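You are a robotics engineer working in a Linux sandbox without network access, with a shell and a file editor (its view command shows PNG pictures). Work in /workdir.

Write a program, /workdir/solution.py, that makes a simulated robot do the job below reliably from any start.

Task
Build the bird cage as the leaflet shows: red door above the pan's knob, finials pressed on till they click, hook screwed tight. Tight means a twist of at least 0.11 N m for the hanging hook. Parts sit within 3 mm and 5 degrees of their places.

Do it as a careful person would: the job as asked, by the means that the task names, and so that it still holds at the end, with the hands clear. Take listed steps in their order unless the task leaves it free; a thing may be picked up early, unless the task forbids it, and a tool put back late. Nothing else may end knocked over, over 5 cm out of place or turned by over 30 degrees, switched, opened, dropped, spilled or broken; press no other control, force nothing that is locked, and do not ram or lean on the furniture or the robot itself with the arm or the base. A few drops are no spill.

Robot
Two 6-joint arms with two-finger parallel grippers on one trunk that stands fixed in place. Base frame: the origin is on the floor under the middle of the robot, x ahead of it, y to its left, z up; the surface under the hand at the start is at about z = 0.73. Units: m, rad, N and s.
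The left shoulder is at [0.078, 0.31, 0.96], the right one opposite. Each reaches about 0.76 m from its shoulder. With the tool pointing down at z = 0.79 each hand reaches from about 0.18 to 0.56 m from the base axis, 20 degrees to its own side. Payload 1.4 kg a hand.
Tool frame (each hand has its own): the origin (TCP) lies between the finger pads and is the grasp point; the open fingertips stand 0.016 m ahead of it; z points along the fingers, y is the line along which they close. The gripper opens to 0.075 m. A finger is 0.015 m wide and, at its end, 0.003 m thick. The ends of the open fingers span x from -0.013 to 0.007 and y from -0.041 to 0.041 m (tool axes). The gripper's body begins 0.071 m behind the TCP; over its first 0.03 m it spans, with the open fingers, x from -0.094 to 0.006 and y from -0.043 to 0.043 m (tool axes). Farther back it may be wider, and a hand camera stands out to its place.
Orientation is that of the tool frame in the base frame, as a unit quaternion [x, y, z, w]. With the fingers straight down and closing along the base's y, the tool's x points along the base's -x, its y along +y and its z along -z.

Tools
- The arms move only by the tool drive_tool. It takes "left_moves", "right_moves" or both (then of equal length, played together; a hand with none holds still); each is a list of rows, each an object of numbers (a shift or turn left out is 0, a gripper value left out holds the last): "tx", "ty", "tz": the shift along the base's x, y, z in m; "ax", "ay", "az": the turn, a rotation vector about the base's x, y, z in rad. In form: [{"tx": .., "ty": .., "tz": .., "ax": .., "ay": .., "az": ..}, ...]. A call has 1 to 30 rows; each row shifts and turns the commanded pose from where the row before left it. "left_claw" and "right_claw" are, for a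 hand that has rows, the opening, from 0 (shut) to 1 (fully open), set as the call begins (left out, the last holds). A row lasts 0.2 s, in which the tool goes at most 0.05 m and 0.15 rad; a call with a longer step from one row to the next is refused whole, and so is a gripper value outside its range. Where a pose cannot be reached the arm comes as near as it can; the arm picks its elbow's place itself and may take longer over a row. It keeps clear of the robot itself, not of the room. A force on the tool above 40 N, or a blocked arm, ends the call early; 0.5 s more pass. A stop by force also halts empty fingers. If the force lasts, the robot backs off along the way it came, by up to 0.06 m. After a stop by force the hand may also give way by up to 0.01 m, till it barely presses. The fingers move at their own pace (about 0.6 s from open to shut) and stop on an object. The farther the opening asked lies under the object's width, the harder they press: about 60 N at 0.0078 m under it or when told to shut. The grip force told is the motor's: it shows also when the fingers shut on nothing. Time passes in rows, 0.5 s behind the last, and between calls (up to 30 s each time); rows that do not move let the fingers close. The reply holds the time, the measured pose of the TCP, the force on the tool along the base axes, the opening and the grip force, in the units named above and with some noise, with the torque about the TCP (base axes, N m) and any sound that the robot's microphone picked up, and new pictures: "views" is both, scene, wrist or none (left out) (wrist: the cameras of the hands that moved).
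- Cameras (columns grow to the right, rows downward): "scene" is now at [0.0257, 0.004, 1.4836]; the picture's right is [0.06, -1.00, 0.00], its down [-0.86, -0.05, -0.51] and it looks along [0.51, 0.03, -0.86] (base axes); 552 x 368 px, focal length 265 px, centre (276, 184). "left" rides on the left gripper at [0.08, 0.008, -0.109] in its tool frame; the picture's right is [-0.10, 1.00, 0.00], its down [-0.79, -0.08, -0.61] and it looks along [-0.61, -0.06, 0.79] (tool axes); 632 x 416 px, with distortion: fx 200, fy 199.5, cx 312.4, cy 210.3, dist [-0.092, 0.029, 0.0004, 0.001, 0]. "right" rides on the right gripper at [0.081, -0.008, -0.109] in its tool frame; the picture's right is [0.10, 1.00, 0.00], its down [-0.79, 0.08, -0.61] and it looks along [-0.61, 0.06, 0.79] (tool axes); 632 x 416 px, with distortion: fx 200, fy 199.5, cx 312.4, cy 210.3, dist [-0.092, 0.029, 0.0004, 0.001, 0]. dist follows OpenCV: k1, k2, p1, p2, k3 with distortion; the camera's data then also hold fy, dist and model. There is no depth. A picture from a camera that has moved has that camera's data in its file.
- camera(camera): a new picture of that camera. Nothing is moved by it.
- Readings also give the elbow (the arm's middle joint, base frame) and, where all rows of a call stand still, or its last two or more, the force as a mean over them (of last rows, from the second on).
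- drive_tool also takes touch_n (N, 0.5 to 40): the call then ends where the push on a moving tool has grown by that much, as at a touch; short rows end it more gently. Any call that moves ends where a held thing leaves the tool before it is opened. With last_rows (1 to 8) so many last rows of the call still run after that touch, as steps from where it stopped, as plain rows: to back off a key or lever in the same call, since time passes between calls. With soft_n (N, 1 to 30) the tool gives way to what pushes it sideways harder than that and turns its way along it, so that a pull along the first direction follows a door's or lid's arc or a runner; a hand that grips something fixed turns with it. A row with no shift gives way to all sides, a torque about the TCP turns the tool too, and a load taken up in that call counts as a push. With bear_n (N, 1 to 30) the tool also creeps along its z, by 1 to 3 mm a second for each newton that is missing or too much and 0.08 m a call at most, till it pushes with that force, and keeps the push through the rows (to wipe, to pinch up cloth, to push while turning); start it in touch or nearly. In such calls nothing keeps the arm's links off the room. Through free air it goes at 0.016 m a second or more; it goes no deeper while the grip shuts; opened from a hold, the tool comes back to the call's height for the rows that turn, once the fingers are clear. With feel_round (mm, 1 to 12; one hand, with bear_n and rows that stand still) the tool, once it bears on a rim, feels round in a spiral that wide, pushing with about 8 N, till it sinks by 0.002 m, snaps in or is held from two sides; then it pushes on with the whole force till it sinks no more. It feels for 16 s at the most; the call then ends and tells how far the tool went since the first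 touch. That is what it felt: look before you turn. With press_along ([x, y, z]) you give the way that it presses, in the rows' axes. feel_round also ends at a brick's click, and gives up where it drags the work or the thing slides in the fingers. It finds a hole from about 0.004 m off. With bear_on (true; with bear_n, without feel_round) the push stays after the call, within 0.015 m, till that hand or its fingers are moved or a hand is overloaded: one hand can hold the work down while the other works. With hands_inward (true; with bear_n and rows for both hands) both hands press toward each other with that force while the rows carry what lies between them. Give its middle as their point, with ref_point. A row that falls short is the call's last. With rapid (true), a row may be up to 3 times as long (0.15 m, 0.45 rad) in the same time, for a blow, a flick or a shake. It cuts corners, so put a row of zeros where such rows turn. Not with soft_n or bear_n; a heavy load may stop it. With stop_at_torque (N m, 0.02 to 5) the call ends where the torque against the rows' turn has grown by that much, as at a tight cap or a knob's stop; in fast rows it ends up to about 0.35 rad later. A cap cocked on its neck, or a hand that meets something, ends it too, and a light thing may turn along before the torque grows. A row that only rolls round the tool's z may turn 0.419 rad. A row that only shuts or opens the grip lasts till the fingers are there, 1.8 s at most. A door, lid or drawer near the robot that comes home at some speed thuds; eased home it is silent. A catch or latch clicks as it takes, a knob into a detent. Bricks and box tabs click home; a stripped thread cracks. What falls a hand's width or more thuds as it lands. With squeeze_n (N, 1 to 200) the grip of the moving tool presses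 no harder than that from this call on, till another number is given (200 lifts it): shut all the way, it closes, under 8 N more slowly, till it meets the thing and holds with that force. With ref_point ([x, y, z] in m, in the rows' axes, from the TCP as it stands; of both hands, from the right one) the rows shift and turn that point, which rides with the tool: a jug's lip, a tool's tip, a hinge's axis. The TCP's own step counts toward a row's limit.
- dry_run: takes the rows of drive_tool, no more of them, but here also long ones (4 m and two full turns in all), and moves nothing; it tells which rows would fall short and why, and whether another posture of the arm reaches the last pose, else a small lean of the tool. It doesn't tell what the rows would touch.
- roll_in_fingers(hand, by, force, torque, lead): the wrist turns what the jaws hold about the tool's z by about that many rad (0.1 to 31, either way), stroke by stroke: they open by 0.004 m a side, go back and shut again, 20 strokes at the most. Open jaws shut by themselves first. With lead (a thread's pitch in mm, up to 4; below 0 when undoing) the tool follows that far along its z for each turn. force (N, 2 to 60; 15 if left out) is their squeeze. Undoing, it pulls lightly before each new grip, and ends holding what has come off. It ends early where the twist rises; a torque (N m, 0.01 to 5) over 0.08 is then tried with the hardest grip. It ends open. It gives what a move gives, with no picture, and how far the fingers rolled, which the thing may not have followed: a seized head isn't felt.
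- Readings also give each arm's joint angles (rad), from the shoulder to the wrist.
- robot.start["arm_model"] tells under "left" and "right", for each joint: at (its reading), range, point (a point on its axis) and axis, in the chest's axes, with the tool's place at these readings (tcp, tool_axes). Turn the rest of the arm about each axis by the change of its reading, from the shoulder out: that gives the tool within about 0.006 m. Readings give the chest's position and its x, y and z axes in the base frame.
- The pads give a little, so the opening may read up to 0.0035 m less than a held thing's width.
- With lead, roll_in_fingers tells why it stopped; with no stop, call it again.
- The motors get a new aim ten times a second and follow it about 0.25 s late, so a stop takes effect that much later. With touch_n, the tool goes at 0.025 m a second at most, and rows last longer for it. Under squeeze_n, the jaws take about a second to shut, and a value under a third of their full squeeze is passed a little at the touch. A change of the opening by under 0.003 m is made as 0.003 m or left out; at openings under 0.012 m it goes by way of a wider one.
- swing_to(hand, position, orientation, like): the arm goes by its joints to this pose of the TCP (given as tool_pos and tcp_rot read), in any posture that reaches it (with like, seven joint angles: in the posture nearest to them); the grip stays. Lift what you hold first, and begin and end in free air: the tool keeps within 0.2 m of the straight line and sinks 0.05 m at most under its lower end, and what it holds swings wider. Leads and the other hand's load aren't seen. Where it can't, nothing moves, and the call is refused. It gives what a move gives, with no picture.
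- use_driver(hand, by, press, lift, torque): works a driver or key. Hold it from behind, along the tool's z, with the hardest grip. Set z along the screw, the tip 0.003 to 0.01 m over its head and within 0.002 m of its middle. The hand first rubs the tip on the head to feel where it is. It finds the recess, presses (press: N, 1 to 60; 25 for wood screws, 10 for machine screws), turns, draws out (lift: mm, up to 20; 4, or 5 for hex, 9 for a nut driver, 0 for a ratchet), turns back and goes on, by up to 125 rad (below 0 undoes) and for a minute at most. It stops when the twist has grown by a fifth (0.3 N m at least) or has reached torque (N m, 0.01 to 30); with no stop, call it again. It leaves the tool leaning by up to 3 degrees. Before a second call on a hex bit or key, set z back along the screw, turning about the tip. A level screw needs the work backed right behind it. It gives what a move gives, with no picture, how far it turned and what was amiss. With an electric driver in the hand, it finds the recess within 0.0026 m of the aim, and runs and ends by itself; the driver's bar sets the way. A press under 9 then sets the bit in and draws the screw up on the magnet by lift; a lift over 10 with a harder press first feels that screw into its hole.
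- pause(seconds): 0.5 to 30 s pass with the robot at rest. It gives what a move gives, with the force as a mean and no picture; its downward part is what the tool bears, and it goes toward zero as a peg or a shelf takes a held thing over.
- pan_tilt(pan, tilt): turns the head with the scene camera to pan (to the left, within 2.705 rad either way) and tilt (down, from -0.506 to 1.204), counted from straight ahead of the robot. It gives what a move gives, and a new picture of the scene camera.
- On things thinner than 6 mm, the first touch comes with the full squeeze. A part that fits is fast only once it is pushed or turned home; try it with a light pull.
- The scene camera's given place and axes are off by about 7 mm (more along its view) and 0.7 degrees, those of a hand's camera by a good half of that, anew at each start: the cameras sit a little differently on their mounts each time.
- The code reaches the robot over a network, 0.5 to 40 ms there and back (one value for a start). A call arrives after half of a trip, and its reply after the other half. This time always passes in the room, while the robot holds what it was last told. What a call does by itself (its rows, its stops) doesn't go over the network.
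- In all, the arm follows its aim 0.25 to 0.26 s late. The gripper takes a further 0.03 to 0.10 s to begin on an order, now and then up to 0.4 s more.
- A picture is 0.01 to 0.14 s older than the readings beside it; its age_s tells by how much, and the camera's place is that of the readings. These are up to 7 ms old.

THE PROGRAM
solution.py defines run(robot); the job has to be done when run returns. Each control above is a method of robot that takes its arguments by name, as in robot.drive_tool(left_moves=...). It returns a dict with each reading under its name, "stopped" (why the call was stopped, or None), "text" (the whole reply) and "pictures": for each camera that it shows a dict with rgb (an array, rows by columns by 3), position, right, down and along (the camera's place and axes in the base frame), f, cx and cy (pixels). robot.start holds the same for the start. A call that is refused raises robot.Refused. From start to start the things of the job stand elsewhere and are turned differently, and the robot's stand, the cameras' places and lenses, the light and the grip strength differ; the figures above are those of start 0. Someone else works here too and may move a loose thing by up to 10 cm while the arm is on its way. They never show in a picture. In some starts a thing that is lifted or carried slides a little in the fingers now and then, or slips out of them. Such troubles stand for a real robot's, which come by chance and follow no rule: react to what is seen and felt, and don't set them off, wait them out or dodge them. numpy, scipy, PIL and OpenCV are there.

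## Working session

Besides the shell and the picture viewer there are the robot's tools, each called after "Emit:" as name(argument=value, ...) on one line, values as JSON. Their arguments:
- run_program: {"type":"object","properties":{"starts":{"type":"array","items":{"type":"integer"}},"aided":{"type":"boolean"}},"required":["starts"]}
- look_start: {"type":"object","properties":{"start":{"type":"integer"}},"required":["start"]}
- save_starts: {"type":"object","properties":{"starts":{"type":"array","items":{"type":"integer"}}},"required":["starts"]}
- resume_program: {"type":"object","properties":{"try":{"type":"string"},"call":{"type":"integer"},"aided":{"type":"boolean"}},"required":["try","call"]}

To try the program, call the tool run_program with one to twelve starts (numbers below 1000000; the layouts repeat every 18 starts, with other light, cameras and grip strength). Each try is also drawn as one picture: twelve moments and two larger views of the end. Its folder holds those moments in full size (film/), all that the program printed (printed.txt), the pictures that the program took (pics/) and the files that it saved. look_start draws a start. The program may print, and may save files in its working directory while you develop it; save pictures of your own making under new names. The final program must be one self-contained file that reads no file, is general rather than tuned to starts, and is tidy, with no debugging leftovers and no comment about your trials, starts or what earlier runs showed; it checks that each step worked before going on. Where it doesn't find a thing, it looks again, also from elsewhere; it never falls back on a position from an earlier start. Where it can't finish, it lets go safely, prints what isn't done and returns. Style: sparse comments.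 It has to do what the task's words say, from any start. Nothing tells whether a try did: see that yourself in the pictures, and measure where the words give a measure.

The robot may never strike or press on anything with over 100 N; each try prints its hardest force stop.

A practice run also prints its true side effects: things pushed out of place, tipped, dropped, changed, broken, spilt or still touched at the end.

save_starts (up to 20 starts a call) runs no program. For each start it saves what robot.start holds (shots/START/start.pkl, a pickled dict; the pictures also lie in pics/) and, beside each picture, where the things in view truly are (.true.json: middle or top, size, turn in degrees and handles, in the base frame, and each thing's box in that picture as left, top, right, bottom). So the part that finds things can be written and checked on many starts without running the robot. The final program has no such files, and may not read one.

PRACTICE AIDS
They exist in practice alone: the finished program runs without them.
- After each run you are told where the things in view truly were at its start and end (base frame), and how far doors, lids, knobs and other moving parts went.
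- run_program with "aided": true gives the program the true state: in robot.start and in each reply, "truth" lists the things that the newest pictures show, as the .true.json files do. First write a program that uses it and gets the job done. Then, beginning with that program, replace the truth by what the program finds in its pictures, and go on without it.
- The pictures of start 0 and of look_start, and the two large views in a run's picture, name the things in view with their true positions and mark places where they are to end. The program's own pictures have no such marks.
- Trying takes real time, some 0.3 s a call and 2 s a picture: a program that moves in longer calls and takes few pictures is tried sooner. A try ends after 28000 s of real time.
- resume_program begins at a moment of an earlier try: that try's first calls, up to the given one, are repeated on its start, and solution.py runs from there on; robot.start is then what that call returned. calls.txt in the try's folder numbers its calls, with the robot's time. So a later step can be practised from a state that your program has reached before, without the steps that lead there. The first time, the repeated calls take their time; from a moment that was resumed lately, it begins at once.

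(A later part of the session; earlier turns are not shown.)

```bash
cd /workdir; cat src/j_work.py
```

```text
# ---------------------------------------------------------------- looking, taking and placing

PARKED = {'left': np.array([0.2, -0.45, 1.55, 1.0, 0, 0]), 'right': np.array([0, -0.45, 1.55, 1.0, 0, 0])}
KIT = (ROOF, BASE, GRATE, PAN, BLOCK, RACK, REST, STRIP, CUP, CUP)
CAMERA_TILT = 37.7
TABLE_AREA = np.array([(0.18, -0.66), (0.78, 0.66)])


def fence(*blocks):
    return Kind('fence', box(0, 1, 0, 1, 0, 1, ANY), np.array(blocks) / MM, 1)


def extent(things):
    corners = np.concatenate([apply(t.pose, t.kind.points) for t in things])
    return corners.min(0), corners.max(0)


class Worker:
    def __init__(self, robot):
        self.rig = Rig(robot)
        self.world = self.rig.world
        self.hands = {side: Hand(self.rig, side) for side in ('left', 'right')}
        self.grips, self.patterns = make_grips(), {}

    def one(self, kind):
        return self.world.of_kind(kind)[0]

    def park(self, hand):
        if np.abs(hand.arm.q - PARKED[hand.side]).max() > 0.1:
            hand.go(PARKED[hand.side])

    def park_both(self):
        for hand in self.hands.values():
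            with suppress(Trouble):
                self.park(hand)
        for hand in self.hands.values():
            self.park(hand)

    def other(self, hand):
        return self.hands['left' if hand.side == 'right' else 'right']

    def free_hands(self):
        return [hand for hand in self.hands.values() if not hand.held]

    # ---- survey

    def pattern(self, kind):
        if kind not in self.patterns:
            self.patterns[kind] = Pattern([(kind, EYE)] + [(LONG if k is DOOR else k, M) for k, M, _ in CONTENTS.get(kind, ())])
        return self.patterns[kind]

    def missing(self):
        return [kind for k, kind in enumerate(KIT) if len(self.world.of_kind(kind)) <= KIT[:k].count(kind)]

    def discover(self, pic):
        """Adds the things of the kit that this picture shows clearly."""
        world, finder = self.world, Finder(self.world, pic)
        for kind in self.missing():
            low, high = TABLE_AREA.copy()
            if kind is CUP and len(world.of_kind(BASE, ROOF)) == 2:
                high[0] = extent(world.of_kind(BASE, ROOF))[1][0] + 0.02
            score, X = finder.find(self.pattern(kind), low, high, world.things)[:2]
            if score > 0.66:
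                thing = world.add(kind, world.table, EYE, np.zeros(6))
                self.locate(thing, X, pic)
                for member, M, sd in CONTENTS.get(kind, ()):
                    world.add(member, thing, M, sd)
        world.see(pic)
        self.tell_apart(pic)

    def support(self, pic, thing):
        """How much a picture speaks for a thing as it is now taken to be, by its edges and by a panel's coloured parts."""
        world, mesh = self.world, thing.kind.mesh
        o = world.outline(pic, 2, [thing])
        if not len(o.uv):
            return 0.0
        o.scan(3)
        votes = (o.agree(np.zeros(len(o.uv))) - 0.4).sum()
        if thing.kind in (SHORT, DOOR):
            P = apply(inv(world.camera_pose(pic)) @ thing.pose, mesh.quads[mesh.stuff != CANE].reshape(-1, 3))
            xy = np.clip(P[:, :2] / np.maximum(P[:, 2:], 0.01), -1.6, 1.6)
            xy = np.stack(np.meshgrid(*(np.arange(a, b, 1.5 / pic.f[0]) for a, b in zip(xy.min(0), xy.max(0)))), -1).reshape(-1, 2)
            _, body, stuff, _ = cast(xy, world.bodies(pic))
            shown = (body == world.things.index(thing)) & (stuff != CANE) & pic.inside(pic.bend(xy))
            votes += (likeness(tones(pic.sample(pic.bend(xy[shown]))), stuff[shown]) - 0.38).sum()
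        return votes

    def undecided(self):
        return [t for t in self.world.of_kind(BASE, SHORT, LONG, DOOR) if not (t.seated or t.in_hand)]

    def readings(self):
        """Every way to name the loose panels and to turn them and the base, with its votes, the likeliest first."""
        things = self.undecided()
        kinds = Counter(t.kind for t in things)
        found = [dict(zip(things, forms)) for forms in product(*(t.votes for t in things)) if Counter(k for k, _ in forms) == kinds]
        return sorted(((sum(t.votes[reading[t]] for t in things), reading) for reading in found), key=lambda f: -f[0])

    def tell_apart(self, pic):
        """Weighs which way the base and the panels face, and which panel is which."""
        for thing in self.undecided():
            kind, local = thing.kind, thing.local
            for form in [(BASE, 0), (BASE, 180)] if kind is BASE else [(SHORT, 0), (SHORT, 180), (LONG, 0), (DOOR, 0)]:
                thing.kind, thing.local = form[0], local @ pose(rz(form[1] - thing.turned))
                thing.votes[form] = thing.votes.get(form, 0) + self.support(pic, thing)
            thing.kind, thing.local = kind, local
        for thing, (kind, yaw) in self.readings()[0][1].items():
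            self.world.reframe(thing, pose(rz(yaw - thing.turned)))
            thing.kind, thing.turned = kind, yaw

    def make_sure(self, *kinds):
        """Looks at things from closer by until it is clear what they are and which way they face."""
        for slope, hand in product((35, 20, 55), self.free_hands()):
            (best, reading), *others = self.readings()
            things = [t for t in reading if t.kind in kinds]
            log('sure', [(t.kind.name, t.turned) for t in things], min([best - votes for votes, other in others if any(other[t] != reading[t] for t in things)], default=99))
            if all(best - votes > 40 for votes, other in others if any(other[t] != reading[t] for t in things)):
                return
            points = np.concatenate([apply(t.pose, QUARTERS * t.kind.high / 2 + t.kind.high / 2 * UP) for t in things])
            self.park(self.other(hand))
            if self.view(hand, points, 0.24, slope, things[0].pose[:3, 1]):
                hand.look()
                self.tell_apart(hand.picture)

    def view(self, hand, points, distance=0.24, slope=45, facing=None, postures=()):
        """Takes a hand's camera to where it sees these points, clear of some postures of the other arm. False if it cannot."""
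        world, mount, target = self.world, self.world.cameras[hand.side].local, np.mean(points, 0)
        heading = np.degrees(np.arctan2(*(target - hand.arm.chain.foot)[1::-1]))
        costs, eyes = [], []
        for swing, steeper, below, farther in product(range(-75, 76, 15), (-15, 0, 15), (12, 24), (0, 0.05, 0.11)):
            sight = rz(heading + swing) @ ry(slope + steeper) @ (1, 0, 0)
            R = rz(heading + swing) @ ry(slope + steeper + CAMERA_TILT - below - 90) @ DOWN
            askew = abs(swing) / 100 if facing is None else 3 * (1 - abs(sight @ facing)) + abs(swing) / 300
            costs.append(askew + abs(steeper) / 50 + farther * 8)
            eyes.append(pose(R, target - (distance + farther) * sight - R @ mount[:3, 3]) @ mount)
        Q, other = hand.arm.reach(np.array(eyes) @ inv(mount)), self.other(hand).arm
        order = [k for k in np.argsort(costs) if joint_room(Q[k]) > 0.08][:120]
        space = Space(world, hand.arm, hand.arm.width, alone=True)
        for q in (other.q, *postures):
            space.avoid(other, q, other.width)
            order = [k for k, gap in zip(order, space.clearance(Q[order])) if gap >= 0.035] if order else []
        bodies = [(t.kind.mesh, t.pose) for t in world.things] + other.bodies()

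        def hidden(k):
            P = apply(inv(eyes[k]), points)
            return (cast(P[:, :2] / P[:, 2:], [(mesh, inv(eyes[k]) @ M) for mesh, M in bodies])[0] < P[:, 2] - 0.03).mean()

        for k in sorted(order[:25], key=lambda k: costs[k] + 3 * hidden(k))[:3]:
            if Space(world, hand.arm, hand.arm.width).path(hand.arm.q, Q[k]):
                hand.go(Q[k])
                return True
        return False

    def scene_picture(self, pan=0.0, tilt=1.05):
        return Picture('scene', self.rig.call('pan_tilt', pan=pan, tilt=tilt)['pictures']['scene'])

    def survey(self):
        self.park_both()
        self.discover(self.scene_picture())
        for rounds, (x, y, azimuth, tilt) in enumerate(((0.34, 0.27, 5, 5), (0.34, 0.1, -30, 5), (0.3, 0.38, 15, 0), (0.44, 0.3, 0, 15))):
            if rounds > 1 and not self.missing():
                break
            for hand in self.hands.values():
                s = -hand.arm.chain.sign
                hand.travel(pose(rz(s * azimuth) @ ry(-tilt) @ DOWN, (x, s * y, TABLE_Z + (0.28 if s > 0 else 0.23))))
                hand.look()
                self.discover(hand.picture)
                if rounds:
                    self.park(hand)
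            if self.missing():
                self.discover(self.scene_picture(0.35 * (-1) ** rounds, 0.95 + 0.05 * rounds))
        if self.missing():
            raise Trouble('not found: ' + ', '.join(kind.name for kind in self.missing()))
        self.set_fences()

    def set_fences(self):
        """Nothing is known of the room beyond the kit, so the arms keep within its outline."""
        low, high = extent(self.world.things)
        self.front = low[0] + 0.01
        right = min(low[1] - 0.03, -0.39)
        near, far = extent(self.world.of_kind(BASE, ROOF))
        backs = (far[0], near[1], far[1]), (extent(self.world.of_kind(BASE, ROOF, STRIP))[1][0], near[1] - 0.08, near[1])
        self.world.fences = [
            fence((0, 1, -1, right, 0, 2)),
            fence((0, 1, high[1] + 0.04, 1, 0, TABLE_Z + 0.17)),
            fence(*[(x + 0.02 + 0.3 * z, 1.2, a, b, 0, TABLE_Z + z + 0.06) for x, a, b in backs for z in np.arange(0, 0.3, 0.06)]),
            fence((high[0] + 0.15, 1.2, -1, 1, 0, 2))]

    # ---- taking and letting go

    def fetch(self, thing, targets, **options):
        """Takes a part so that it can go to one of the targets, if need be by way of the other hand or the table."""
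        grips = self.grips[thing.kind]
        if not thing.in_hand:
            self.pick_up(thing, self.first_grip(thing, targets, **options))
        for _ in range(2):
            hand = self.hands[thing.parent.side]
            self.park(self.other(hand))
            if choice := choose([hand], thing, grips, [], targets, **options):
                return choice
            relay = choose_relay([hand.choice], choices(self.other(hand), thing, grips, [], targets, **options), thing)
            if relay is None:
                break
            self.hand_on(thing, *relay)
        self.put_back(self.hands[thing.parent.side])
        raise Trouble(f'the grip on the {thing.kind.name} does not take it to its place')

    def first_grip(self, thing, targets, **options):
        grips = self.grips[thing.kind]
        giver, taker = hands = sorted(self.hands.values(), key=lambda hand: np.linalg.norm(hand.arm.chain.foot - thing.pose[:3, 3]))
        sources = [thing.pose, moved(thing.pose, self.lift_height(thing) * UP)]
        if choice := choose(hands, thing, grips, sources, targets, **options):
            return choice
        if thing.kind not in (PAN, ROOF):
            firsts = choices(giver, thing, grips, [], [(None, sources)])
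            if relay := choose_relay(firsts, choices(taker, thing, grips, [], targets, **options), thing):
                return relay[0]
        self.shift_on_table(thing, sources, targets, **options)
        return self.first_grip(thing, targets, **options)

    def hand_on(self, thing, first, second, place):
        giver = first.hand
        log('relay', place[:3, 3] * 1000, yaw_of(place))
        giver.travel(place @ inv(thing.local))
        giver.look(thing)
        self.take(thing, second)
        giver.open(first.grips.opening)
        self.withdraw(first)
        self.park(giver)
        second.hand.look(thing)

    def put_back(self, hand):
        self.set_down(hand.held, hand.choice, *hand.held.home)

    def shift_on_table(self, thing, sources, targets, **options):
        """Sets a part down anew, so that a grip can take it to one of the targets."""
        grips, hands, table = self.grips[thing.kind], self.hands.values(), self.world.table
        others = [t for t in self.world.things if t is not thing]
        places = []
        for x, y, yaw in product(range(-120, 121, 20), range(-120, 121, 20), range(0, 360 // (thing.kind.turns or 360), 30)):
            X = pose(rz(yaw_of(thing.pose) + yaw), (*thing.pose[:2, 3] + (x * MM, y * MM), table.pose[2, 3] - thing.kind.low[2]))
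            P = apply(X, thing.kind.points[::2])
            if thing.kind is not POST and P[:, 0].min() > self.front - 0.03:
                places.append((min(self.room_for(P, others), 0.015) - 0.0001 * np.hypot(x, y), yaw, X))
        tried = Counter()
        for room, yaw, X in sorted(places, key=lambda p: -p[0]):
            tried[yaw] += 1
            there = [X, moved(X, grips.lift * UP)]
            if room > -0.005 and tried[yaw] <= 5 and choose(hands, thing, grips, there, targets, **options):
                choice = choose(hands, thing, grips, sources, [(X, there)])
                if choice:
                    self.pick_up(thing, choice)
                    return self.set_down(thing, choice, table, inv(table.pose) @ X)
        raise Trouble(f'no grip takes the {thing.kind.name} to its place')

    @staticmethod
    def room_for(P, others):
        gap = FAR
        for other in others:
            local = apply(inv(other.pose), P)
            local = local[np.maximum(other.kind.low - local, local - other.kind.high).max(1) < gap]
            gap = min(gap, other.kind.distance(local).min(initial=FAR))
        return gap

    def lift_height(self, thing):
        grips = self.grips[thing.kind]
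        return max(grips.lift, grips.entry + 0.03) if thing.parent is self.one(BASE) else grips.lift

    def pick_up(self, thing, choice):
        log('fit', thing.kind.name, choice.hand.side, round(choice.score, 2), 'tilt %.0f' % (180 - tilt_of(choice.pose)), choice.frame[:3, 3] * 1000, yaw_of(choice.frame))
        hand, height = choice.hand, self.lift_height(thing)
        self.park(self.other(hand))
        self.take(thing, choice)
        hand.line(moved(hand.pose, height * UP), step=0.008)
        hand.look(thing)

    def take(self, thing, choice):
        hand, grips, world = choice.hand, choice.grips, self.world
        holder = [thing.parent] if thing.parent in world.things else []

        def tool(back):
            return thing.pose @ moved(choice.pose, back * choice.away)

        hand.travel(tool(0.05), width=grips.opening)
        hand.look(*holder, thing)
        self.expect(thing)
        hand.line(tool(0.02))
        hand.look(thing)
        hand.line(tool(0.012), tool(0), step=0.006)
        hand.shut(grips.squeeze)
        extra = hand.arm.width - grips.width
        if not max(-0.005, 0.001 - grips.width) < extra < (0.009 if thing.kind is BASE else 0.003):
            hand.open(grips.opening)
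            self.withdraw(choice)
            thing.astray = not thing.in_hand
            raise Trouble(f'missed the {thing.kind.name}')
        if not thing.in_hand:
            thing.home = thing.parent, thing.local
        world.attach(thing, hand.arm)
        world.shake(thing, spread(0.6, 2, 0.4, 1.5, 0.7, 3 if grips.flat else 0.7), choice.frame)
        world.tie(thing, hand.arm, inv(choice.pose), spread(99, max(0.3, extra / MM), 99, 0.4, 99, 0.3 if grips.flat else 99), choice.frame)
        hand.held, hand.choice, hand.arm.load = thing, choice, thing.kind.mass * (thing.kind is not BASE)

    @staticmethod
    def expect(thing):
        """Checks that the last picture showed a thing where it should be."""
        log('expect', thing.kind.name, thing.points, '%.2f' % thing.fit)
        if thing.points >= 15 and thing.fit < (0.5 if thing.kind is BASE and thing.points > 80 else 0.3) and not thing.in_hand:
            thing.astray = True
            raise Trouble(f'the {thing.kind.name} is not where it was')

    def set_down(self, thing, choice, parent, local):
        hand, place = choice.hand, parent.pose @ local
        hand.travel(moved(place, choice.grips.lift * UP) @ inv(thing.local))
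        hand.look(thing)
        hand.line(moved(place, 0.008 * UP) @ inv(thing.local), step=0.008)
        hand.line(place @ inv(thing.local), step=0.004, force=-1.0 * UP)
        self.let_go(thing, choice, parent)
        hand.look(thing)

    def let_go(self, thing, choice, parent):
        choice.hand.line(choice.hand.pose)
        self.world.attach(thing, parent)
        choice.hand.open(choice.grips.opening)
        self.world.shake(thing, spread(0.7, 0.7, 0.7, 0.7, 0.7, 0.7))
        self.withdraw(choice)

    @staticmethod
    def withdraw(choice):
        hand = choice.hand
        away = hand.pose[:3, :3] @ choice.pose[:3, :3].T @ choice.away
        for distance in (0.045, 0.03, 0.015):
            with suppress(Trouble):
                return hand.line(moved(hand.pose, distance * away), step=0.01)

    # ---- after a trouble

    def find_again(self, thing, pic):
        """Looks for a thing, or for its holder, around the place where it was."""
        world, finder = self.world, Finder(self.world, pic)
        if thing.home and thing.home[0].kind in CONTENTS and self.fell_back(thing, pic):
            return
        holders = [thing.parent] if thing.parent in world.things and thing.parent.kind in CONTENTS else []
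        for sought in holders + [thing]:
            members = [(t.kind, inv(sought.pose) @ t.pose) for t in world.things if t.rides_on(sought)]
            if sought is thing:
                members = [(thing.kind, shift(0, 0, -thing.kind.low[2]))] + members[1:]
            place = sought.pose[:2, 3]
            score, X = finder.find(Pattern(members), place - 0.13, place + 0.13, [t for t in world.things if not t.rides_on(sought)])[:2]
            log('find again', sought.kind.name, pic.camera, round(score, 2), None if X is None else X[:3, 3] * 1000)
            if score > 0.66:
                self.locate(sought, X @ members[0][1], pic)
                world.see(pic)
                if thing.fit > 0.4:
                    thing.astray = False
                    return

    def fell_back(self, thing, pic):
        """Whether a part that slipped out stands in its holder again."""
        world, before, found = self.world, (thing.parent, thing.local), []
        sd = spread(8, 1.5, 0.5, 2, 0.5, 1) if thing.home[0].kind in (RACK, REST) else spread(2, 2, 0.5, 1, 1, 5)
        for along in (-30, -15, 0, 15, 30) if thing.home[0].kind in (RACK, REST) else (0,):
            thing.parent, thing.local = thing.home[0], thing.home[1] @ at(along, 0, 0)
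            _, agree, step = world.try_out(pic, thing, np.diag(sd))
            found.append((agree.mean(), thing.local @ twist(step)))
        share, local = max(found, key=lambda f: f[0])
        log('fell back?', pic.camera, round(share, 2), mmdeg(untwist(inv(thing.home[1]) @ local)))
        if share < 0.6:
            thing.parent, thing.local = before
            return False
        world.put(thing, thing.home[0], local, sd / 2)
        world.see(pic)
        thing.astray = False
        return True

    def locate(self, thing, X, pic):
        world, camera = self.world, self.world.cameras[pic.camera]
        world.put(thing, world.table, inv(world.table.pose) @ X, spread(30, 30, 0.2, 0.1, 0.1, 6 * (thing.kind.turns > 0)))
        world.tie(thing, camera, inv(camera.pose) @ X, spread(3, 3, 3, 2, 2, 2))

    def recover(self):
        """Takes the hands out of the way and looks for whatever has gone astray."""
        self.park_both()
        for thing in [t for t in self.world.things if t.astray]:
            hands = sorted(self.free_hands(), key=lambda h: np.linalg.norm(h.arm.chain.foot - thing.pose[:3, 3]))
            spot = np.r_[thing.pose[:2, 3], TABLE_Z]
            for hand, slope in [(None, 0)] + [(hand, slope) for slope in (65, 45) for hand in hands]:
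                if hand is None:
                    pic = self.scene_picture()
                    self.world.see(pic)
                elif self.view(hand, spot + 0.05 * QUARTERS, 0.3, slope):
                    hand.look()
                    pic = hand.picture
                else:
                    continue
                self.find_again(thing, pic)
                if hand:
                    self.park(hand)
                if not thing.astray:
                    break
            else:
                raise Trouble(f'the {thing.kind.name} is nowhere to be seen')
```

```bash
cd /workdir; cat src/k_job.py
```

```text
# ---------------------------------------------------------------- the job

CORNERS = [(x, y) for y in (70, -70) for x in (90, -90)]
PAN_SEAT = at(0, -12.2, 8.2)
BOSS_TOP, STUD_TOP, PITCH = 46.8, 57.8, 1.0
TIGHT = 0.25
HEADINGS = np.array([pose(rz(a)) for a in range(0, 360, 5)])
SEATS = {
    GRATE: [at(0, 0, 38)],
    CUP: [at(40 * s, 0, 45) for s in SIGNS],
    POST: [at(x, y, 14.2) for x, y in CORNERS],
    SHORT: [at(90 * s, 0, 45.8, 90 * s) for s in SIGNS],
    PERCH: [at(0, 28 * s, 137.1) for s in (1, -1)],
    LONG: [at(0, 70, 45.8)],
    DOOR: [at(0, -70, 45.8)],
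    ROOF: [at(0, 0, 186.8)],
    FINIAL: [at(x, y, 195) for x, y in CORNERS],
    HOOK: [at(0, 0, 233.6)],
}


class WayIn:
    """How a part is led into its opening, one corner first. Sizes in mm, angles in degrees."""

    def __init__(self, corner, depth, lean=(0, 0), back=(0, 0), dip=2, above=5):
        self.corners = QUARTERS * np.r_[corner, 0] * MM
        self.lean, self.back = np.radians(np.r_[lean, 0]), np.r_[back, 0] * MM
        self.depth, self.dip, self.above = np.multiply((depth, dip, above), MM)

    def pose(self, corner, height, back, lean):
        """The part in the frame of its seat."""
        side = np.sign(corner)
        return pose(rot(lean * np.cross(UP, side * self.lean)), corner - back * side * self.back + (self.depth + height) * UP) @ shift(*-corner)


WAYS_IN = {
    GRATE: WayIn((76.2, 58.2), 7.8, (2.5, 3), (2, 2), 3),
    CUP: WayIn((11, 11), 9, (8.5, 8.5), (1.2, 1.2), 3),
    POST: WayIn((5.9, 5.9), 31.6, (9, 9), (2, 2), 2),
    SHORT: WayIn((63.5, 2.9), 139.7, (1.5, 10), (1, 1.5), 2),
    LONG: WayIn((83.5, 2.9), 139.7, (1.2, 10), (1, 1.5), 2),
    DOOR: WayIn((83.5, 2.9), 139.7, (1.2, 10), (1, 1.5), 2),
    ROOF: WayIn((90, 70), 20.4),
    FINIAL: WayIn((1, 1), 12.2),
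}


def level(M):
    return pose(rz(yaw_of(M)), M[:3, 3])


def pan_drawn(out, up=0):
    return at(0, -out, up) @ PAN_SEAT


class Job(Worker):
    onlooker = None

    # ---- base and pan

    def pickups(self):
        """For the parts that are taken from beside the standing cage: balls that cover the hand at each good grip."""
        found = []
        for thing in self.world.of_kind(PERCH, ROOF):
            grips = self.grips[thing.kind]
            balls, sources = hand_balls(grips.opening), [(None, [thing.pose, moved(thing.pose, grips.lift * UP)])]
            tools = [[thing.pose @ moved(c.pose, d * c.away) for d in (0, 0.05)]
                     for hand in self.hands.values() for c in choices(hand, thing, grips, [], sources, enough=8)]
            if tools:
                found.append((np.array([[apply(T, balls[:, :3]) for T in pair] for pair in tools]), balls[:, 3]))
        return found

    def panel_heading(self):
        """1 or -1: which way along a short panel the left hand points when it takes it from the rack."""
        panel = self.one(SHORT).pose
        return np.sign(panel[:3, 0] @ (panel[:3, 3] - self.hands['left'].arm.chain.foot))

    def ease_of_work(self, B, pickups):
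        """Roughly how far the joints stay from their limits, and the hands from the cage, while it is built at B."""
        left, right = (self.hands[side].arm for side in ('left', 'right'))
        toward = self.grips[SHORT].frames[:, 0, 0] * self.panel_heading()

        def rooms(arm, kind, seats, G):
            T = np.array([B @ seat @ G for seat in seats])
            return np.minimum(*(joint_room(arm.reach(moved(T, h * UP))) for h in (0, self.grips[kind].entry + 0.025)))

        def room(arm, kind, seats, usable=...):
            return rooms(arm, kind, seats, self.grips[kind].poses[usable]).max()

        found = [room(left, POST, [seat]) for seat in SEATS[POST]] + [room(left, k, SEATS[k]) for k in (LONG, DOOR)]
        found += [room(right, FINIAL, [seat]) for seat in SEATS[FINIAL]] + [room(right, ROOF, SEATS[ROOF])]
        found += [max(min(room(left, SHORT, [a], toward > 0), room(right, SHORT, [b], toward < 0)) for a, b in (SEATS[SHORT], SEATS[SHORT][::-1]))]
        swings = [rooms(arm, HOOK, SEATS[HOOK][0] @ HEADINGS[::2], self.grips[HOOK].poses[:3]) for arm in (right, left)]
        found += [0.15 + max(np.minimum(swing, np.roll(swing, span, 0)).max() for swing in swings[:hands]) for hands, span in ((1, 8), (2, 13))]
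        for P, radii in pickups:
            gaps = CAGE.distance(apply(inv(B), P.reshape(-1, 3))).reshape(P.shape[:-1]) - radii
            found.append(0.1 + 30 * min(gaps.min((1, 2)).max(), 0.02))
        return min(found) + 0.3 * np.mean(np.minimum(found, 0.4))

    def panel_score(self, B):
        """Score of the worst grip that the panels would need with the base at B and the posts in it."""
        base, posts, heading = self.one(BASE), self.world.of_kind(POST), self.panel_heading()
        left, right = self.hands.values()
        kept = [(t, t.parent, t.local) for t in [base] + posts]
        base.parent, base.local = None, B
        for post, seat in zip(posts, SEATS[POST]):
            post.parent, post.local = base, seat

        def score(hand, kind, seat, usable=lambda frame: True):
            found = choices(hand, self.one(kind), self.grips[kind], [], self.targets(kind, seat, B), enough=60 if kind is SHORT else 5)
            return max((c.score for c in found if usable(c.frame[0] * heading)), default=-1)

        shorts = [min(score(left, SHORT, a, lambda x: x[0] > 0), score(right, SHORT, b, lambda x: x[0] < 0 <= x[3]))
                  for a, b in (SEATS[SHORT], SEATS[SHORT][::-1])]
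        worst = min([max(shorts)] + [score(left, kind, SEATS[kind][0]) for kind in (LONG, DOOR)])
        for thing, parent, local in kept:
            thing.parent, thing.local = parent, local
        return worst

    def slide_base(self, route):
        """Grips a wall of the base and slides it over the table, as far along a route as one grip allows."""
        base, world = self.one(BASE), self.world
        for count in range(len(route), 0, -1):
            if choice := choose(self.free_hands(), base, self.grips[BASE], [base.pose], [(None, route[:count][::-1])]):
                break
        else:
            raise Trouble('no hand can slide the base')
        hand = choice.hand
        self.park(self.other(hand))
        self.take(base, choice)
        try:
            for X in route[:count] + route[count - 1:count]:
                hand.line(X @ inv(level(base.pose)) @ hand.aimed, step=0.008, force=0 * UP)
                world.shake(base, spread(1, 1, 0.5, 0.7, 0.7, 1.5), choice.frame)
                world.tie(base, world.table, inv(world.table.pose) @ level(base.pose), spread(99, 99, 99, 0.2, 0.2, 99))
                hand.look(base)
                log('slid', mmdeg(untwist(inv(X) @ base.pose)), hand.force)
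                if np.linalg.norm((hand.aimed - hand.pose)[:3, 3]) > 0.03:
                    raise Trouble('the base is stuck')
        finally:
            hand.line(hand.pose, force=0 * UP)
            place = level(inv(world.table.pose) @ base.pose)
            world.put(base, world.table, moved(place, -place[2, 3] * UP), spread(3, 3, 0.2, 0.1, 0.1, 2))
            hand.open(choice.grips.opening)
            self.withdraw(choice)
        hand.look(*(t for t in world.things if t.rides_on(base)))
        self.expect(base)

    def pan_has_way(self, B, floor):
        """Whether the pan could be slid into a base that stands at B."""
        poses = np.array([B @ pan_drawn(out) for out in (34, 95, 158)])
        reach = max(joint_room(hand.arm.reach(poses[:, None] @ self.grips[PAN].poses)).min(0).max() for hand in self.hands.values())
        return reach > 0.12 and floor.room(np.concatenate([apply(X, PAN.points) for X in poses])) > 0.006

    def turn_base(self):
        """Makes the base's slot face free table."""
        base = self.one(BASE)
        for _ in range(5):
            lane, floor = Floor(self.world, base, self.front, [self.one(PAN)]), Floor(self.world, base, self.front)
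            if abs(wrap(yaw_of(base.pose) + 90)) < 20 and self.pan_has_way(base.pose, lane):
                return
            nodes = (node for _, node in floor.explore() if floor.nodes[node, 3] == 270 and self.pan_has_way(floor.pose(node), lane))
            node = next(nodes, None)
            if node is None:
                break
            self.slide_base(floor.route(node))
        raise Trouble('there is no room to slide the pan in')

    def bring_base_near(self):
        """Slides the base to where both hands can work on it. If the grate lies in the way, one hand takes it early."""
        self.make_sure(SHORT)
        base, grate, pickups = self.one(BASE), self.one(GRATE), self.pickups()

        @cache
        def rough(x, y, yaw):
            return self.ease_of_work(pose(rz(yaw), (x, y, TABLE_Z)), pickups)

        @cache
        def ease(x, y, yaw):
            return rough(x, y, yaw) + min(self.panel_score(pose(rz(yaw), (x, y, TABLE_Z))) - 0.1, 0)

        def best(*ignored):
            floor, found = Floor(self.world, base, self.front, ignored), (-9, 0)
            places = [(2e-5 * effort, node, tuple(floor.nodes[node, [0, 1, 3]])) for effort, node in floor.explore()]
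            places = [(rough(*p) - cost, cost, node, p) for cost, node, p in places if p[0] < 0.48 and abs(p[1]) < 0.13 and abs(p[2] - 270) < 20]
            for bound, cost, node, place in sorted(places, reverse=True)[:120]:
                if bound > found[0]:
                    found = max(found, (ease(*place) - cost, node))
            return *found, floor

        for _ in range(5):
            (gain, node, floor), (more, other, wider) = best(), best(grate)
            now = ease(*base.pose[:2, 3], yaw_of(base.pose))
            log('work pose', floor.nodes[node] * 1000, round(gain, 2), round(more, 2), round(now, 2))
            if more > gain + 0.08 and gain < 0.4:
                self.park(self.fetch(grate, self.targets(GRATE, SEATS[GRATE][0], wider.pose(other))).hand)
            elif gain > now + 0.06:
                self.slide_base(floor.route(node))
            else:
                break
        if ease(*base.pose[:2, 3], yaw_of(base.pose)) < -0.3:
            raise Trouble('the base cannot be brought within reach')

    def fit_pan(self):
        base, pan = self.one(BASE), self.one(PAN)
        if not pan.in_hand:
            self.make_sure(BASE)
            self.turn_base()
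        choice = self.fetch(pan, [(PAN_SEAT, [base.pose @ pan_drawn(*p) for p in ((34, 1), (95, 2), (158, 2), (158, 30))])])
        hand = choice.hand

        def tool(out, up):
            return base.pose @ pan_drawn(out, up) @ inv(pan.local)

        def goes_in(out, up):
            """The base slides under a few newtons, so a pan that catches shows only by lagging behind."""
            hand.line(tool(out, up), step=0.005, touch_n=6, trust=0)
            lag = (tool(out, up) - hand.pose)[:3, 3] @ base.pose[:3, 1]
            if lag > 0.005:
                self.world.shake(base, spread(1, 10, 0, 0, 0, 1))
            hand.look(pan, base)
            log('pan off', mmdeg(self.off_seat(pan, pan_drawn(out))), 'lag %.1f' % (lag * 1000), base.fit)
            return self.off_seat(pan, pan_drawn(out))[1] > -0.007

        hand.travel(tool(158, 30))
        for up in (1.8, 2.8, 0.8, 1.8):
            hand.look(pan, base)
            self.expect(base)
            for out in (154, 150, 147, 144):
                hand.line(tool(out, up), trust=0.7)
                hand.look(pan, base)
                log('nose', (apply(inv(base.pose) @ pan.pose, [(-.074, .069, 0), (.074, .069, 0)]) * 1000 - (0, 0, 8.2)).ravel())
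            if all(goes_in(*stage) for stage in ((126, up), (98, 1.5), (66, 1), (34, 1))):
                self.let_go(pan, choice, base)
                return hand.look(base, pan)
            hand.line(tool(158, 2), step=0.006)
        raise Trouble('the pan does not go into its slot')

    def push_pan(self):
        """Pushes the pan home by its knob with shut fingers."""
        base, pan, world = self.one(BASE), self.one(PAN), self.world
        poke = Grips(PAN, [((0, -106, 10), range(0, 360, 30))], (0, 15, 30, 45), 15, 6, 0, 0, 0, gap=0)
        choice = choose(self.free_hands(), pan, poke, [pan.pose], [(None, [base.pose @ pan_drawn(-10)])])
        if choice is None:
            raise Trouble("no hand reaches the pan's knob")
        hand = choice.hand
        self.park(self.other(hand))
        hand.travel(pan.pose @ moved(choice.pose, 0.04 * choice.away), width=0)
        hand.look(base, pan)
        hand.line(pan.pose @ choice.pose, step=0.008)
        gap = PAN.distance(apply(inv(pan.pose) @ hand.pose, hand_balls(0)[:, :3])).min()
        inward = base.pose[:3, 1]
        hand.line(moved(hand.pose, (gap - self.off_seat(pan, PAN_SEAT)[1] + 0.004) * inward), step=0.004, touch_n=6)
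        world.shake(base, spread(2, 3, 0, 0, 0, 1))
        world.put(pan, base, PAN_SEAT, spread(1, 4, 0.3, 0.2, 0.2, 0.7))
        hand.line(moved(hand.pose, -0.01 * inward), moved(hand.pose, 0.05 * UP - 0.025 * inward))
        hand.look(base, pan)
        self.expect(base)
        log('pan off', mmdeg(self.off_seat(pan, PAN_SEAT)), mmdeg(world.doubt(pan, base)))
        if pan.fit < 0.3 or self.off_seat(pan, PAN_SEAT)[1] < -0.002:
            raise Trouble('the pan is not home')
        pan.seated = base.seated = True

    # ---- parts that go in from above

    def off_seat(self, thing, seat):
        """Shift and turn of a part from its seat, in the axes of the base."""
        M = inv(self.one(BASE).pose) @ thing.pose
        return np.r_[M[:3, 3] - seat[:3, 3], rotvec(M[:3, :3] @ seat[:3, :3].T)]

    def look(self, hand, thing):
        for eye in (hand, self.onlooker):
            if eye:
                eye.look(self.one(BASE), thing)

    @staticmethod
    def targets(kind, seat, B):
        depth = WAYS_IN[kind].depth
        return [(seat @ turn, [moved(B @ seat @ turn, h * UP) for h in (0, depth / 2, depth + 0.03)]) for turn in kind.symmetries()]

    def fit(self, thing, seat):
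        base, way = self.one(BASE), WAYS_IN[thing.kind]
        choice = self.fetch(thing, self.targets(thing.kind, seat, base.pose), push=30 * (thing.kind is FINIAL))
        hand, seat = choice.hand, choice.seat

        def tool(height):
            return base.pose @ shift(0, 0, height) @ seat @ inv(thing.local)

        hand.travel(tool(way.depth + 0.03))
        self.look(hand, thing)
        if thing.kind in (SHORT, LONG, DOOR):
            self.call_onlooker(thing, choice)
        checkpoint(self, 'hover')
        for corner in (self.corners(thing, choice) * 6)[:6]:
            for _ in range(2 * self.lean_in(thing, choice, corner)):
                hand.line(tool(0), step=0.005, force=-1.0 * UP, touch_n=5)
                self.look(hand, thing)
                log('down', mmdeg(self.off_seat(thing, seat)))
                if self.press(thing, choice) if thing.kind is FINIAL else self.off_seat(thing, seat)[2] < 0.003:
                    return self.release(thing, choice, seat)
            hand.line(tool(way.depth + 0.008), step=0.005)
        raise Trouble(f'the {thing.kind.name} does not go in')

    def call_onlooker(self, thing, choice):
        """A hand sees its own panel only edge-on, so the other hand's camera watches the grooves."""
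        hand, onlooker, way = choice.hand, self.other(choice.hand), WAYS_IN[thing.kind]
        seat = self.one(BASE).pose @ choice.seat
        poses = [seat @ way.pose(corner, h, 0, lean) for corner in way.corners[:2] for h, lean in ((0, 1), (-way.depth, 0))]
        postures = [q for q in hand.arm.reach(np.array(poses) @ inv(thing.local)) if joint_room(q) > 0]
        if self.view(onlooker, apply(seat, way.corners + (way.depth + 0.01) * UP), 0.21, 20, seat[:3, 1], postures):
            self.onlooker = onlooker
            onlooker.look(thing, self.one(BASE))

    def corners(self, thing, choice):
        """Corners of a part that it can be led in with, the easiest first."""
        way, hand, base = WAYS_IN[thing.kind], choice.hand, self.one(BASE)
        space, found = Space(self.world, hand.arm, choice.grips.opening, [thing], np.zeros((0, 3))), []
        for corner in way.corners:
            Q = hand.arm.reach(np.array([base.pose @ choice.seat @ way.pose(corner, h, 0, 1) @ inv(thing.local) for h in (0.01, -0.004)]))
            if joint_room(Q).min() > 0.03:
                found.append((min(joint_room(Q).min(), 0.2) + 20 * min(space.clearance(Q).min(), 0.008), corner))
        return [corner for _, corner in sorted(found, key=lambda f: -f[0])]

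    def lean_in(self, thing, choice, corner):
        """Dips one corner of the part into the opening, slides it to the wall and sets the part upright."""
        base, hand, way = self.one(BASE), choice.hand, WAYS_IN[thing.kind]

        def tool(*state):
            return base.pose @ choice.seat @ way.pose(corner, *state) @ inv(thing.local)

        def lean_on(down, sideways, *states):
            force = (base.pose @ choice.seat)[:3, :3] @ unit(np.sign(corner) * way.back) * sideways - down * UP
            hand.line(*(tool(*state) for state in states), step=0.003, force=force, point=apply(thing.local, corner * (corner[0] < 0.05, 1, 1)))

        def tell(tag):
            M = inv(choice.seat) @ inv(base.pose) @ thing.pose
            p = (apply(M, corner) - corner - way.depth * UP) * 1000 * (np.sign(corner) + UP)
            log('  ', tag, p, np.degrees(rotvec(M[:3, :3])), hand.force)

        hand.line(tool(way.above, 1, 1), step=0.008)
        self.look(hand, thing)
        tell('hover %s' % np.sign(corner[:2]))
        lean_on(0.5, 0, (0.002, 1, 1), (-way.dip, 1, 1))
        tell('dip')
        if way.lean.any():
            lean_on(0.9, 0.7, (-way.dip, 0, 1))
            tell('slid')
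            lean_on(1.6, 0.3, *[(-way.dip - 0.004 * t, 0, 1 - t) for t in (1 / 3, 2 / 3, 1)])
            tell('up')
        lean_on(1, 0, (-way.dip - 0.004, 0, 0))
        self.look(hand, thing)
        tell('seen')
        lowest = inv(choice.seat) @ inv(base.pose) @ thing.pose
        return apply(lowest, way.corners)[:, 2].max() < way.depth - 0.002

    def press(self, thing, choice):
        """Pushes a finial down harder and harder; True once it is heard to snap on."""
        hand = choice.hand
        self.rig.heard, T = '', hand.pose
        for push in range(8, 33, 4):
            hand.line(T, force=-push * UP)
            if snapped := re.search('heard:.*(snap|click)', self.rig.heard):
                break
        hand.line(T, force=0 * UP)
        log('  pressed', push, bool(snapped), mmdeg(self.off_seat(thing, choice.seat)))
        return bool(snapped)

    def release(self, thing, choice, seat):
        base = self.one(BASE)
        self.let_go(thing, choice, base)
        self.look(choice.hand, thing)
        off = self.off_seat(thing, seat)
        log('seated', thing.kind.name, mmdeg(off), mmdeg(self.world.doubt(thing, base)))
        if thing.kind is not FINIAL:
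            self.expect(thing)
            if (np.abs(off) > spread(5, 5, 4, 5, 5, 5 if thing.kind.turns else 180)).any():
                raise Trouble(f'the {thing.kind.name} does not sit right')
        self.world.tie(thing, base, seat, spread(0.8, 0.8, 0.8, 0.7, 0.7, 1))
        thing.seated = True

    def fit_perch(self, thing, seat):
        """A perch is lowered past the top rails at an angle, then turned square over its cradles."""
        base = self.one(BASE)
        ways = [[shift(0, 0, h) @ seat for h in (0, 0.018)] + [at(0, 0, z, yaw) for z in (156, 185, 230)] for yaw in (-20, 20)]
        choice = self.fetch(thing, [([X @ turn for X in way], [base.pose @ X @ turn for X in way]) for way in ways for turn in PERCH.symmetries()])
        hand, way = choice.hand, choice.seat

        def tool(X):
            return base.pose @ X @ inv(thing.local)

        hand.travel(tool(way[4]))
        hand.look(thing, base)
        for _ in range(3):
            for X in (shift(0, 0, 0.012) @ way[3], way[2], way[1]):
                hand.line(tool(X), step=0.005, touch_n=5)
                hand.look(thing, base)
                log('perch', mmdeg(self.off_seat(thing, X)))
            hand.line(tool(way[0]), step=0.004, force=-0.7 * UP)
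            hand.look(thing, base)
            off = self.off_seat(thing, way[0])
            log('down', mmdeg(off))
            if off[2] + 0.08 * abs(off[4]) < 0.004:
                return self.release(thing, choice, way[0])
            hand.line(*map(tool, way[1:]), step=0.005)
        raise Trouble('the perch does not drop into its cradles')

    # ---- the hook

    def fit_hook(self, thing, seat):
        if thing.parent is not self.one(ROOF):
            self.start_thread(thing, seat)
        self.screw_down(thing)
        thing.seated = True

    def start_thread(self, thing, seat):
        """Sets the nut on the stud and turns it under a light push until it has sunk onto the thread."""
        base, roof = self.one(BASE), self.one(ROOF)
        targets = [(X, [base.pose @ X @ at(0, 0, h, yaw) for h, yaw in ((0, 0), (30, 0), (0, -40), (0, -80))])
                   for X in seat @ at(0, 0, 11) @ HEADINGS[::3]]
        choice = self.fetch(thing, targets)
        hand, yaw = choice.hand, yaw_of(inv(roof.pose) @ base.pose @ choice.seat)

        def tool(height, turn):
            return roof.pose @ at(0, 0, height, yaw - turn) @ inv(thing.local)

        hand.travel(tool(STUD_TOP + 30, 0))
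        hand.look(thing, roof)
        checkpoint(self, 'hover')
        for _ in range(5):
            hand.line(tool(STUD_TOP + 5, 0), step=0.008)
            hand.look(thing, roof)
            hand.line(tool(STUD_TOP - 1, 0), step=0.003, force=-1.0 * UP)
            hand.line(*(tool(STUD_TOP - 3, turn) for turn in (20, 40, 60, 40, 20, 0, 20, 40, 60, 80)), force=-1.5 * UP)
            hand.look(thing, roof)
            M = inv(roof.pose) @ thing.pose
            log('thread', M[:3, 3] * 1000)
            if M[2, 3] < (STUD_TOP - 2) * MM and np.linalg.norm(M[:2, 3]) < 0.004:
                hand.line(hand.pose, force=0 * UP)
                self.world.put(thing, roof, at(0, 0, M[2, 3] / MM, yaw_of(M)), spread(0.2, 0.2, 0.7, 0.2, 0.2, 3))
                hand.open(choice.grips.opening)
                return self.withdraw(choice)
            hand.line(*(tool(STUD_TOP + 5, turn) for turn in (80, 40)))
        raise Trouble('the hook does not go onto its stud')

    def widest_swing(self, thing):
        """The hand and the grip that can turn the hook farthest in one stroke, and the headings that they reach."""
        grips, found = self.grips[HOOK], []
        for hand, index in product(self.hands.values(), range(3)):
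            axis = self.one(ROOF).pose @ shift(0, 0, thing.local[2, 3])
            reached = np.tile(joint_room(hand.arm.reach(axis @ HEADINGS @ grips.poses[index])) > 0.08, 2)
            first = np.argmax(reached[1:] & ~reached[:-1]) + 1
            headings = 5 * (first + np.arange(min(np.argmin(reached[first:]), 34)))
            found.append((len(headings), Choice(hand, grips, index, None, 0), headings))
        _, choice, headings = max(found, key=lambda f: f[0])
        if len(headings) < 25:
            raise Trouble('no hand has room to turn the hook')
        return choice, headings

    def screw_down(self, thing):
        """Turns the nut in strokes, taking it each time with its ring along the fingers, until it is tight."""
        roof, world, (choice, headings) = self.one(ROOF), self.world, self.widest_swing(thing)
        hand, middle = choice.hand, np.median(headings)

        def tool(heading):
            return roof.pose @ at(0, 0, thing.local[2, 3] / MM, heading) @ choice.pose

        def heading():
            return middle + wrap(yaw_of(inv(roof.pose) @ hand.pose @ inv(choice.pose)) - middle)

        def arc(end):
            return [tool(a) for a in np.linspace(heading(), end, 8)[1:]]

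        def along_ring(within):
            return headings[np.abs(wrap(headings - yaw_of(thing.local), 180)) < within]

        self.park(self.other(hand))
        away = rz(yaw_of(roof.pose) + middle) @ choice.away
        hand.travel(moved(tool(middle), 0.06 * away), width=choice.grips.opening)
        for back in (0.025, 0):
            hand.look(roof)
            hand.line(moved(tool(middle), back * away), step=0.008)
        snug = False
        for _ in range(60):
            hand.look(roof)
            log('screw', thing.local[:3, 3] * 1000, round(yaw_of(thing.local)), thing.fit, snug)
            if thing.fit < 0.3:
                thing.astray = True
                raise Trouble('the hook has come off its stud')
            hand.line(*arc(along_ring(33)[-1]), turn=0.13)
            hand.shut(200 if snug else 20)
            start, twist = heading(), 0.0
            if snug:
                for k, end in enumerate(np.arange(start - 2, max(start - 32, headings[0]), -2)):
                    hand.line(tool(end), force=0 * UP)
                    twist = hand.torque[2]
                    log('  twist', k, twist)
                    if twist > TIGHT or (k > 3 and twist < 0.05):
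                        break
                snug = twist >= 0.05
            else:
                push = 1.5 if thing.local[2, 3] > (STUD_TOP - 5) * MM else 0
                snug = not hand.line(*arc(headings[0]), turn=0.1, force=-push * UP, stop_at_torque=0.11)
            hand.line(hand.pose, force=0 * UP)
            turned = start - heading()
            thing.local = thing.local @ at(0, 0, -PITCH * turned / 360, -turned)
            world.shake(thing, spread(0, 0, 0.2, 0, 0, 8))
            hand.open(choice.grips.opening)
            if twist > TIGHT:
                hand.look(roof)
                log('tight', thing.local[:3, 3] * 1000, twist)
                self.withdraw(choice)
                if thing.local[2, 3] < (BOSS_TOP + 2) * MM:
                    return
                raise Trouble('the hook binds before it is down')
        raise Trouble('the hook does not get tight')

    # ---- the whole job

    def fit_next(self, kind, seat):
        """Fits the part of this kind that is already in hand, else the loose one nearest to the middle."""
        self.onlooker = None
        if kind is LONG:
            self.make_sure(kind)
        loose = [t for t in self.world.of_kind(kind) if not t.seated]
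        thing = min(loose, key=lambda t: (t.home is None, abs(t.pose[1, 3])))
        {PERCH: self.fit_perch, HOOK: self.fit_hook}.get(kind, self.fit)(thing, seat)

    def inspect(self):
        """A last look at the pan, the one part that nothing holds in its place."""
        base, pan = self.one(BASE), self.one(PAN)
        self.world.shake(pan, spread(0, 2, 0, 0, 0, 0))
        self.park_both()
        for hand in self.hands.values():
            if self.view(hand, apply(pan.pose, PAN.centres[-2:]), 0.2, 40):
                hand.look(base, pan)
                self.park(hand)
                break
        log('last pan', mmdeg(self.off_seat(pan, PAN_SEAT)), pan.fit)
        if self.off_seat(pan, PAN_SEAT)[1] < -0.002:
            self.push_pan()
            self.park_both()

    def steps(self):
        yield 'finding the kit', self.survey
        yield 'the pan', self.fit_pan
        yield 'pushing the pan home', self.push_pan
        yield 'bringing the base within reach', self.bring_base_near
        for kind, seats in SEATS.items():
            for k, seat in enumerate(seats):
                yield f'{kind.name} {k + 1} of {len(seats)}', partial(self.fit_next, kind, seat)
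        yield 'the last check', self.inspect

    def attempt(self, step):
        self.world.berth = 0.0
        for tries_left in range(3, -1, -1):
            try:
                if tries_left < 3:
                    self.recover()
                return step()
            except Trouble as trouble:
                log('TROUBLE', trouble)
                checkpoint(self, 'trouble')
                if not tries_left:
                    raise

    def give_up(self):
        """Puts back what the hands hold and takes them clear."""
        for hand in self.hands.values():
            with suppress(Trouble):
                if hand.held:
                    self.put_back(hand)
            with suppress(Trouble):
                if hand.held:
                    hand.line(moved(hand.pose, (TABLE_Z - hand.held.pose[2, 3]) * UP), step=0.005, touch_n=3)
            with suppress(Trouble):
                hand.open(OPEN_WIDTH)
                self.park(hand)


def run(robot):
    job = Job(robot)
    steps = list(job.steps())
    for k, (_, step) in enumerate(steps):
        try:
            job.attempt(step)
        except Trouble as trouble:
            job.give_up()
            print(f'Stopped: {trouble}. Not done: ' + ', '.join(name for name, _ in steps[k:]))
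            return
    print('The bird cage is built.')
```

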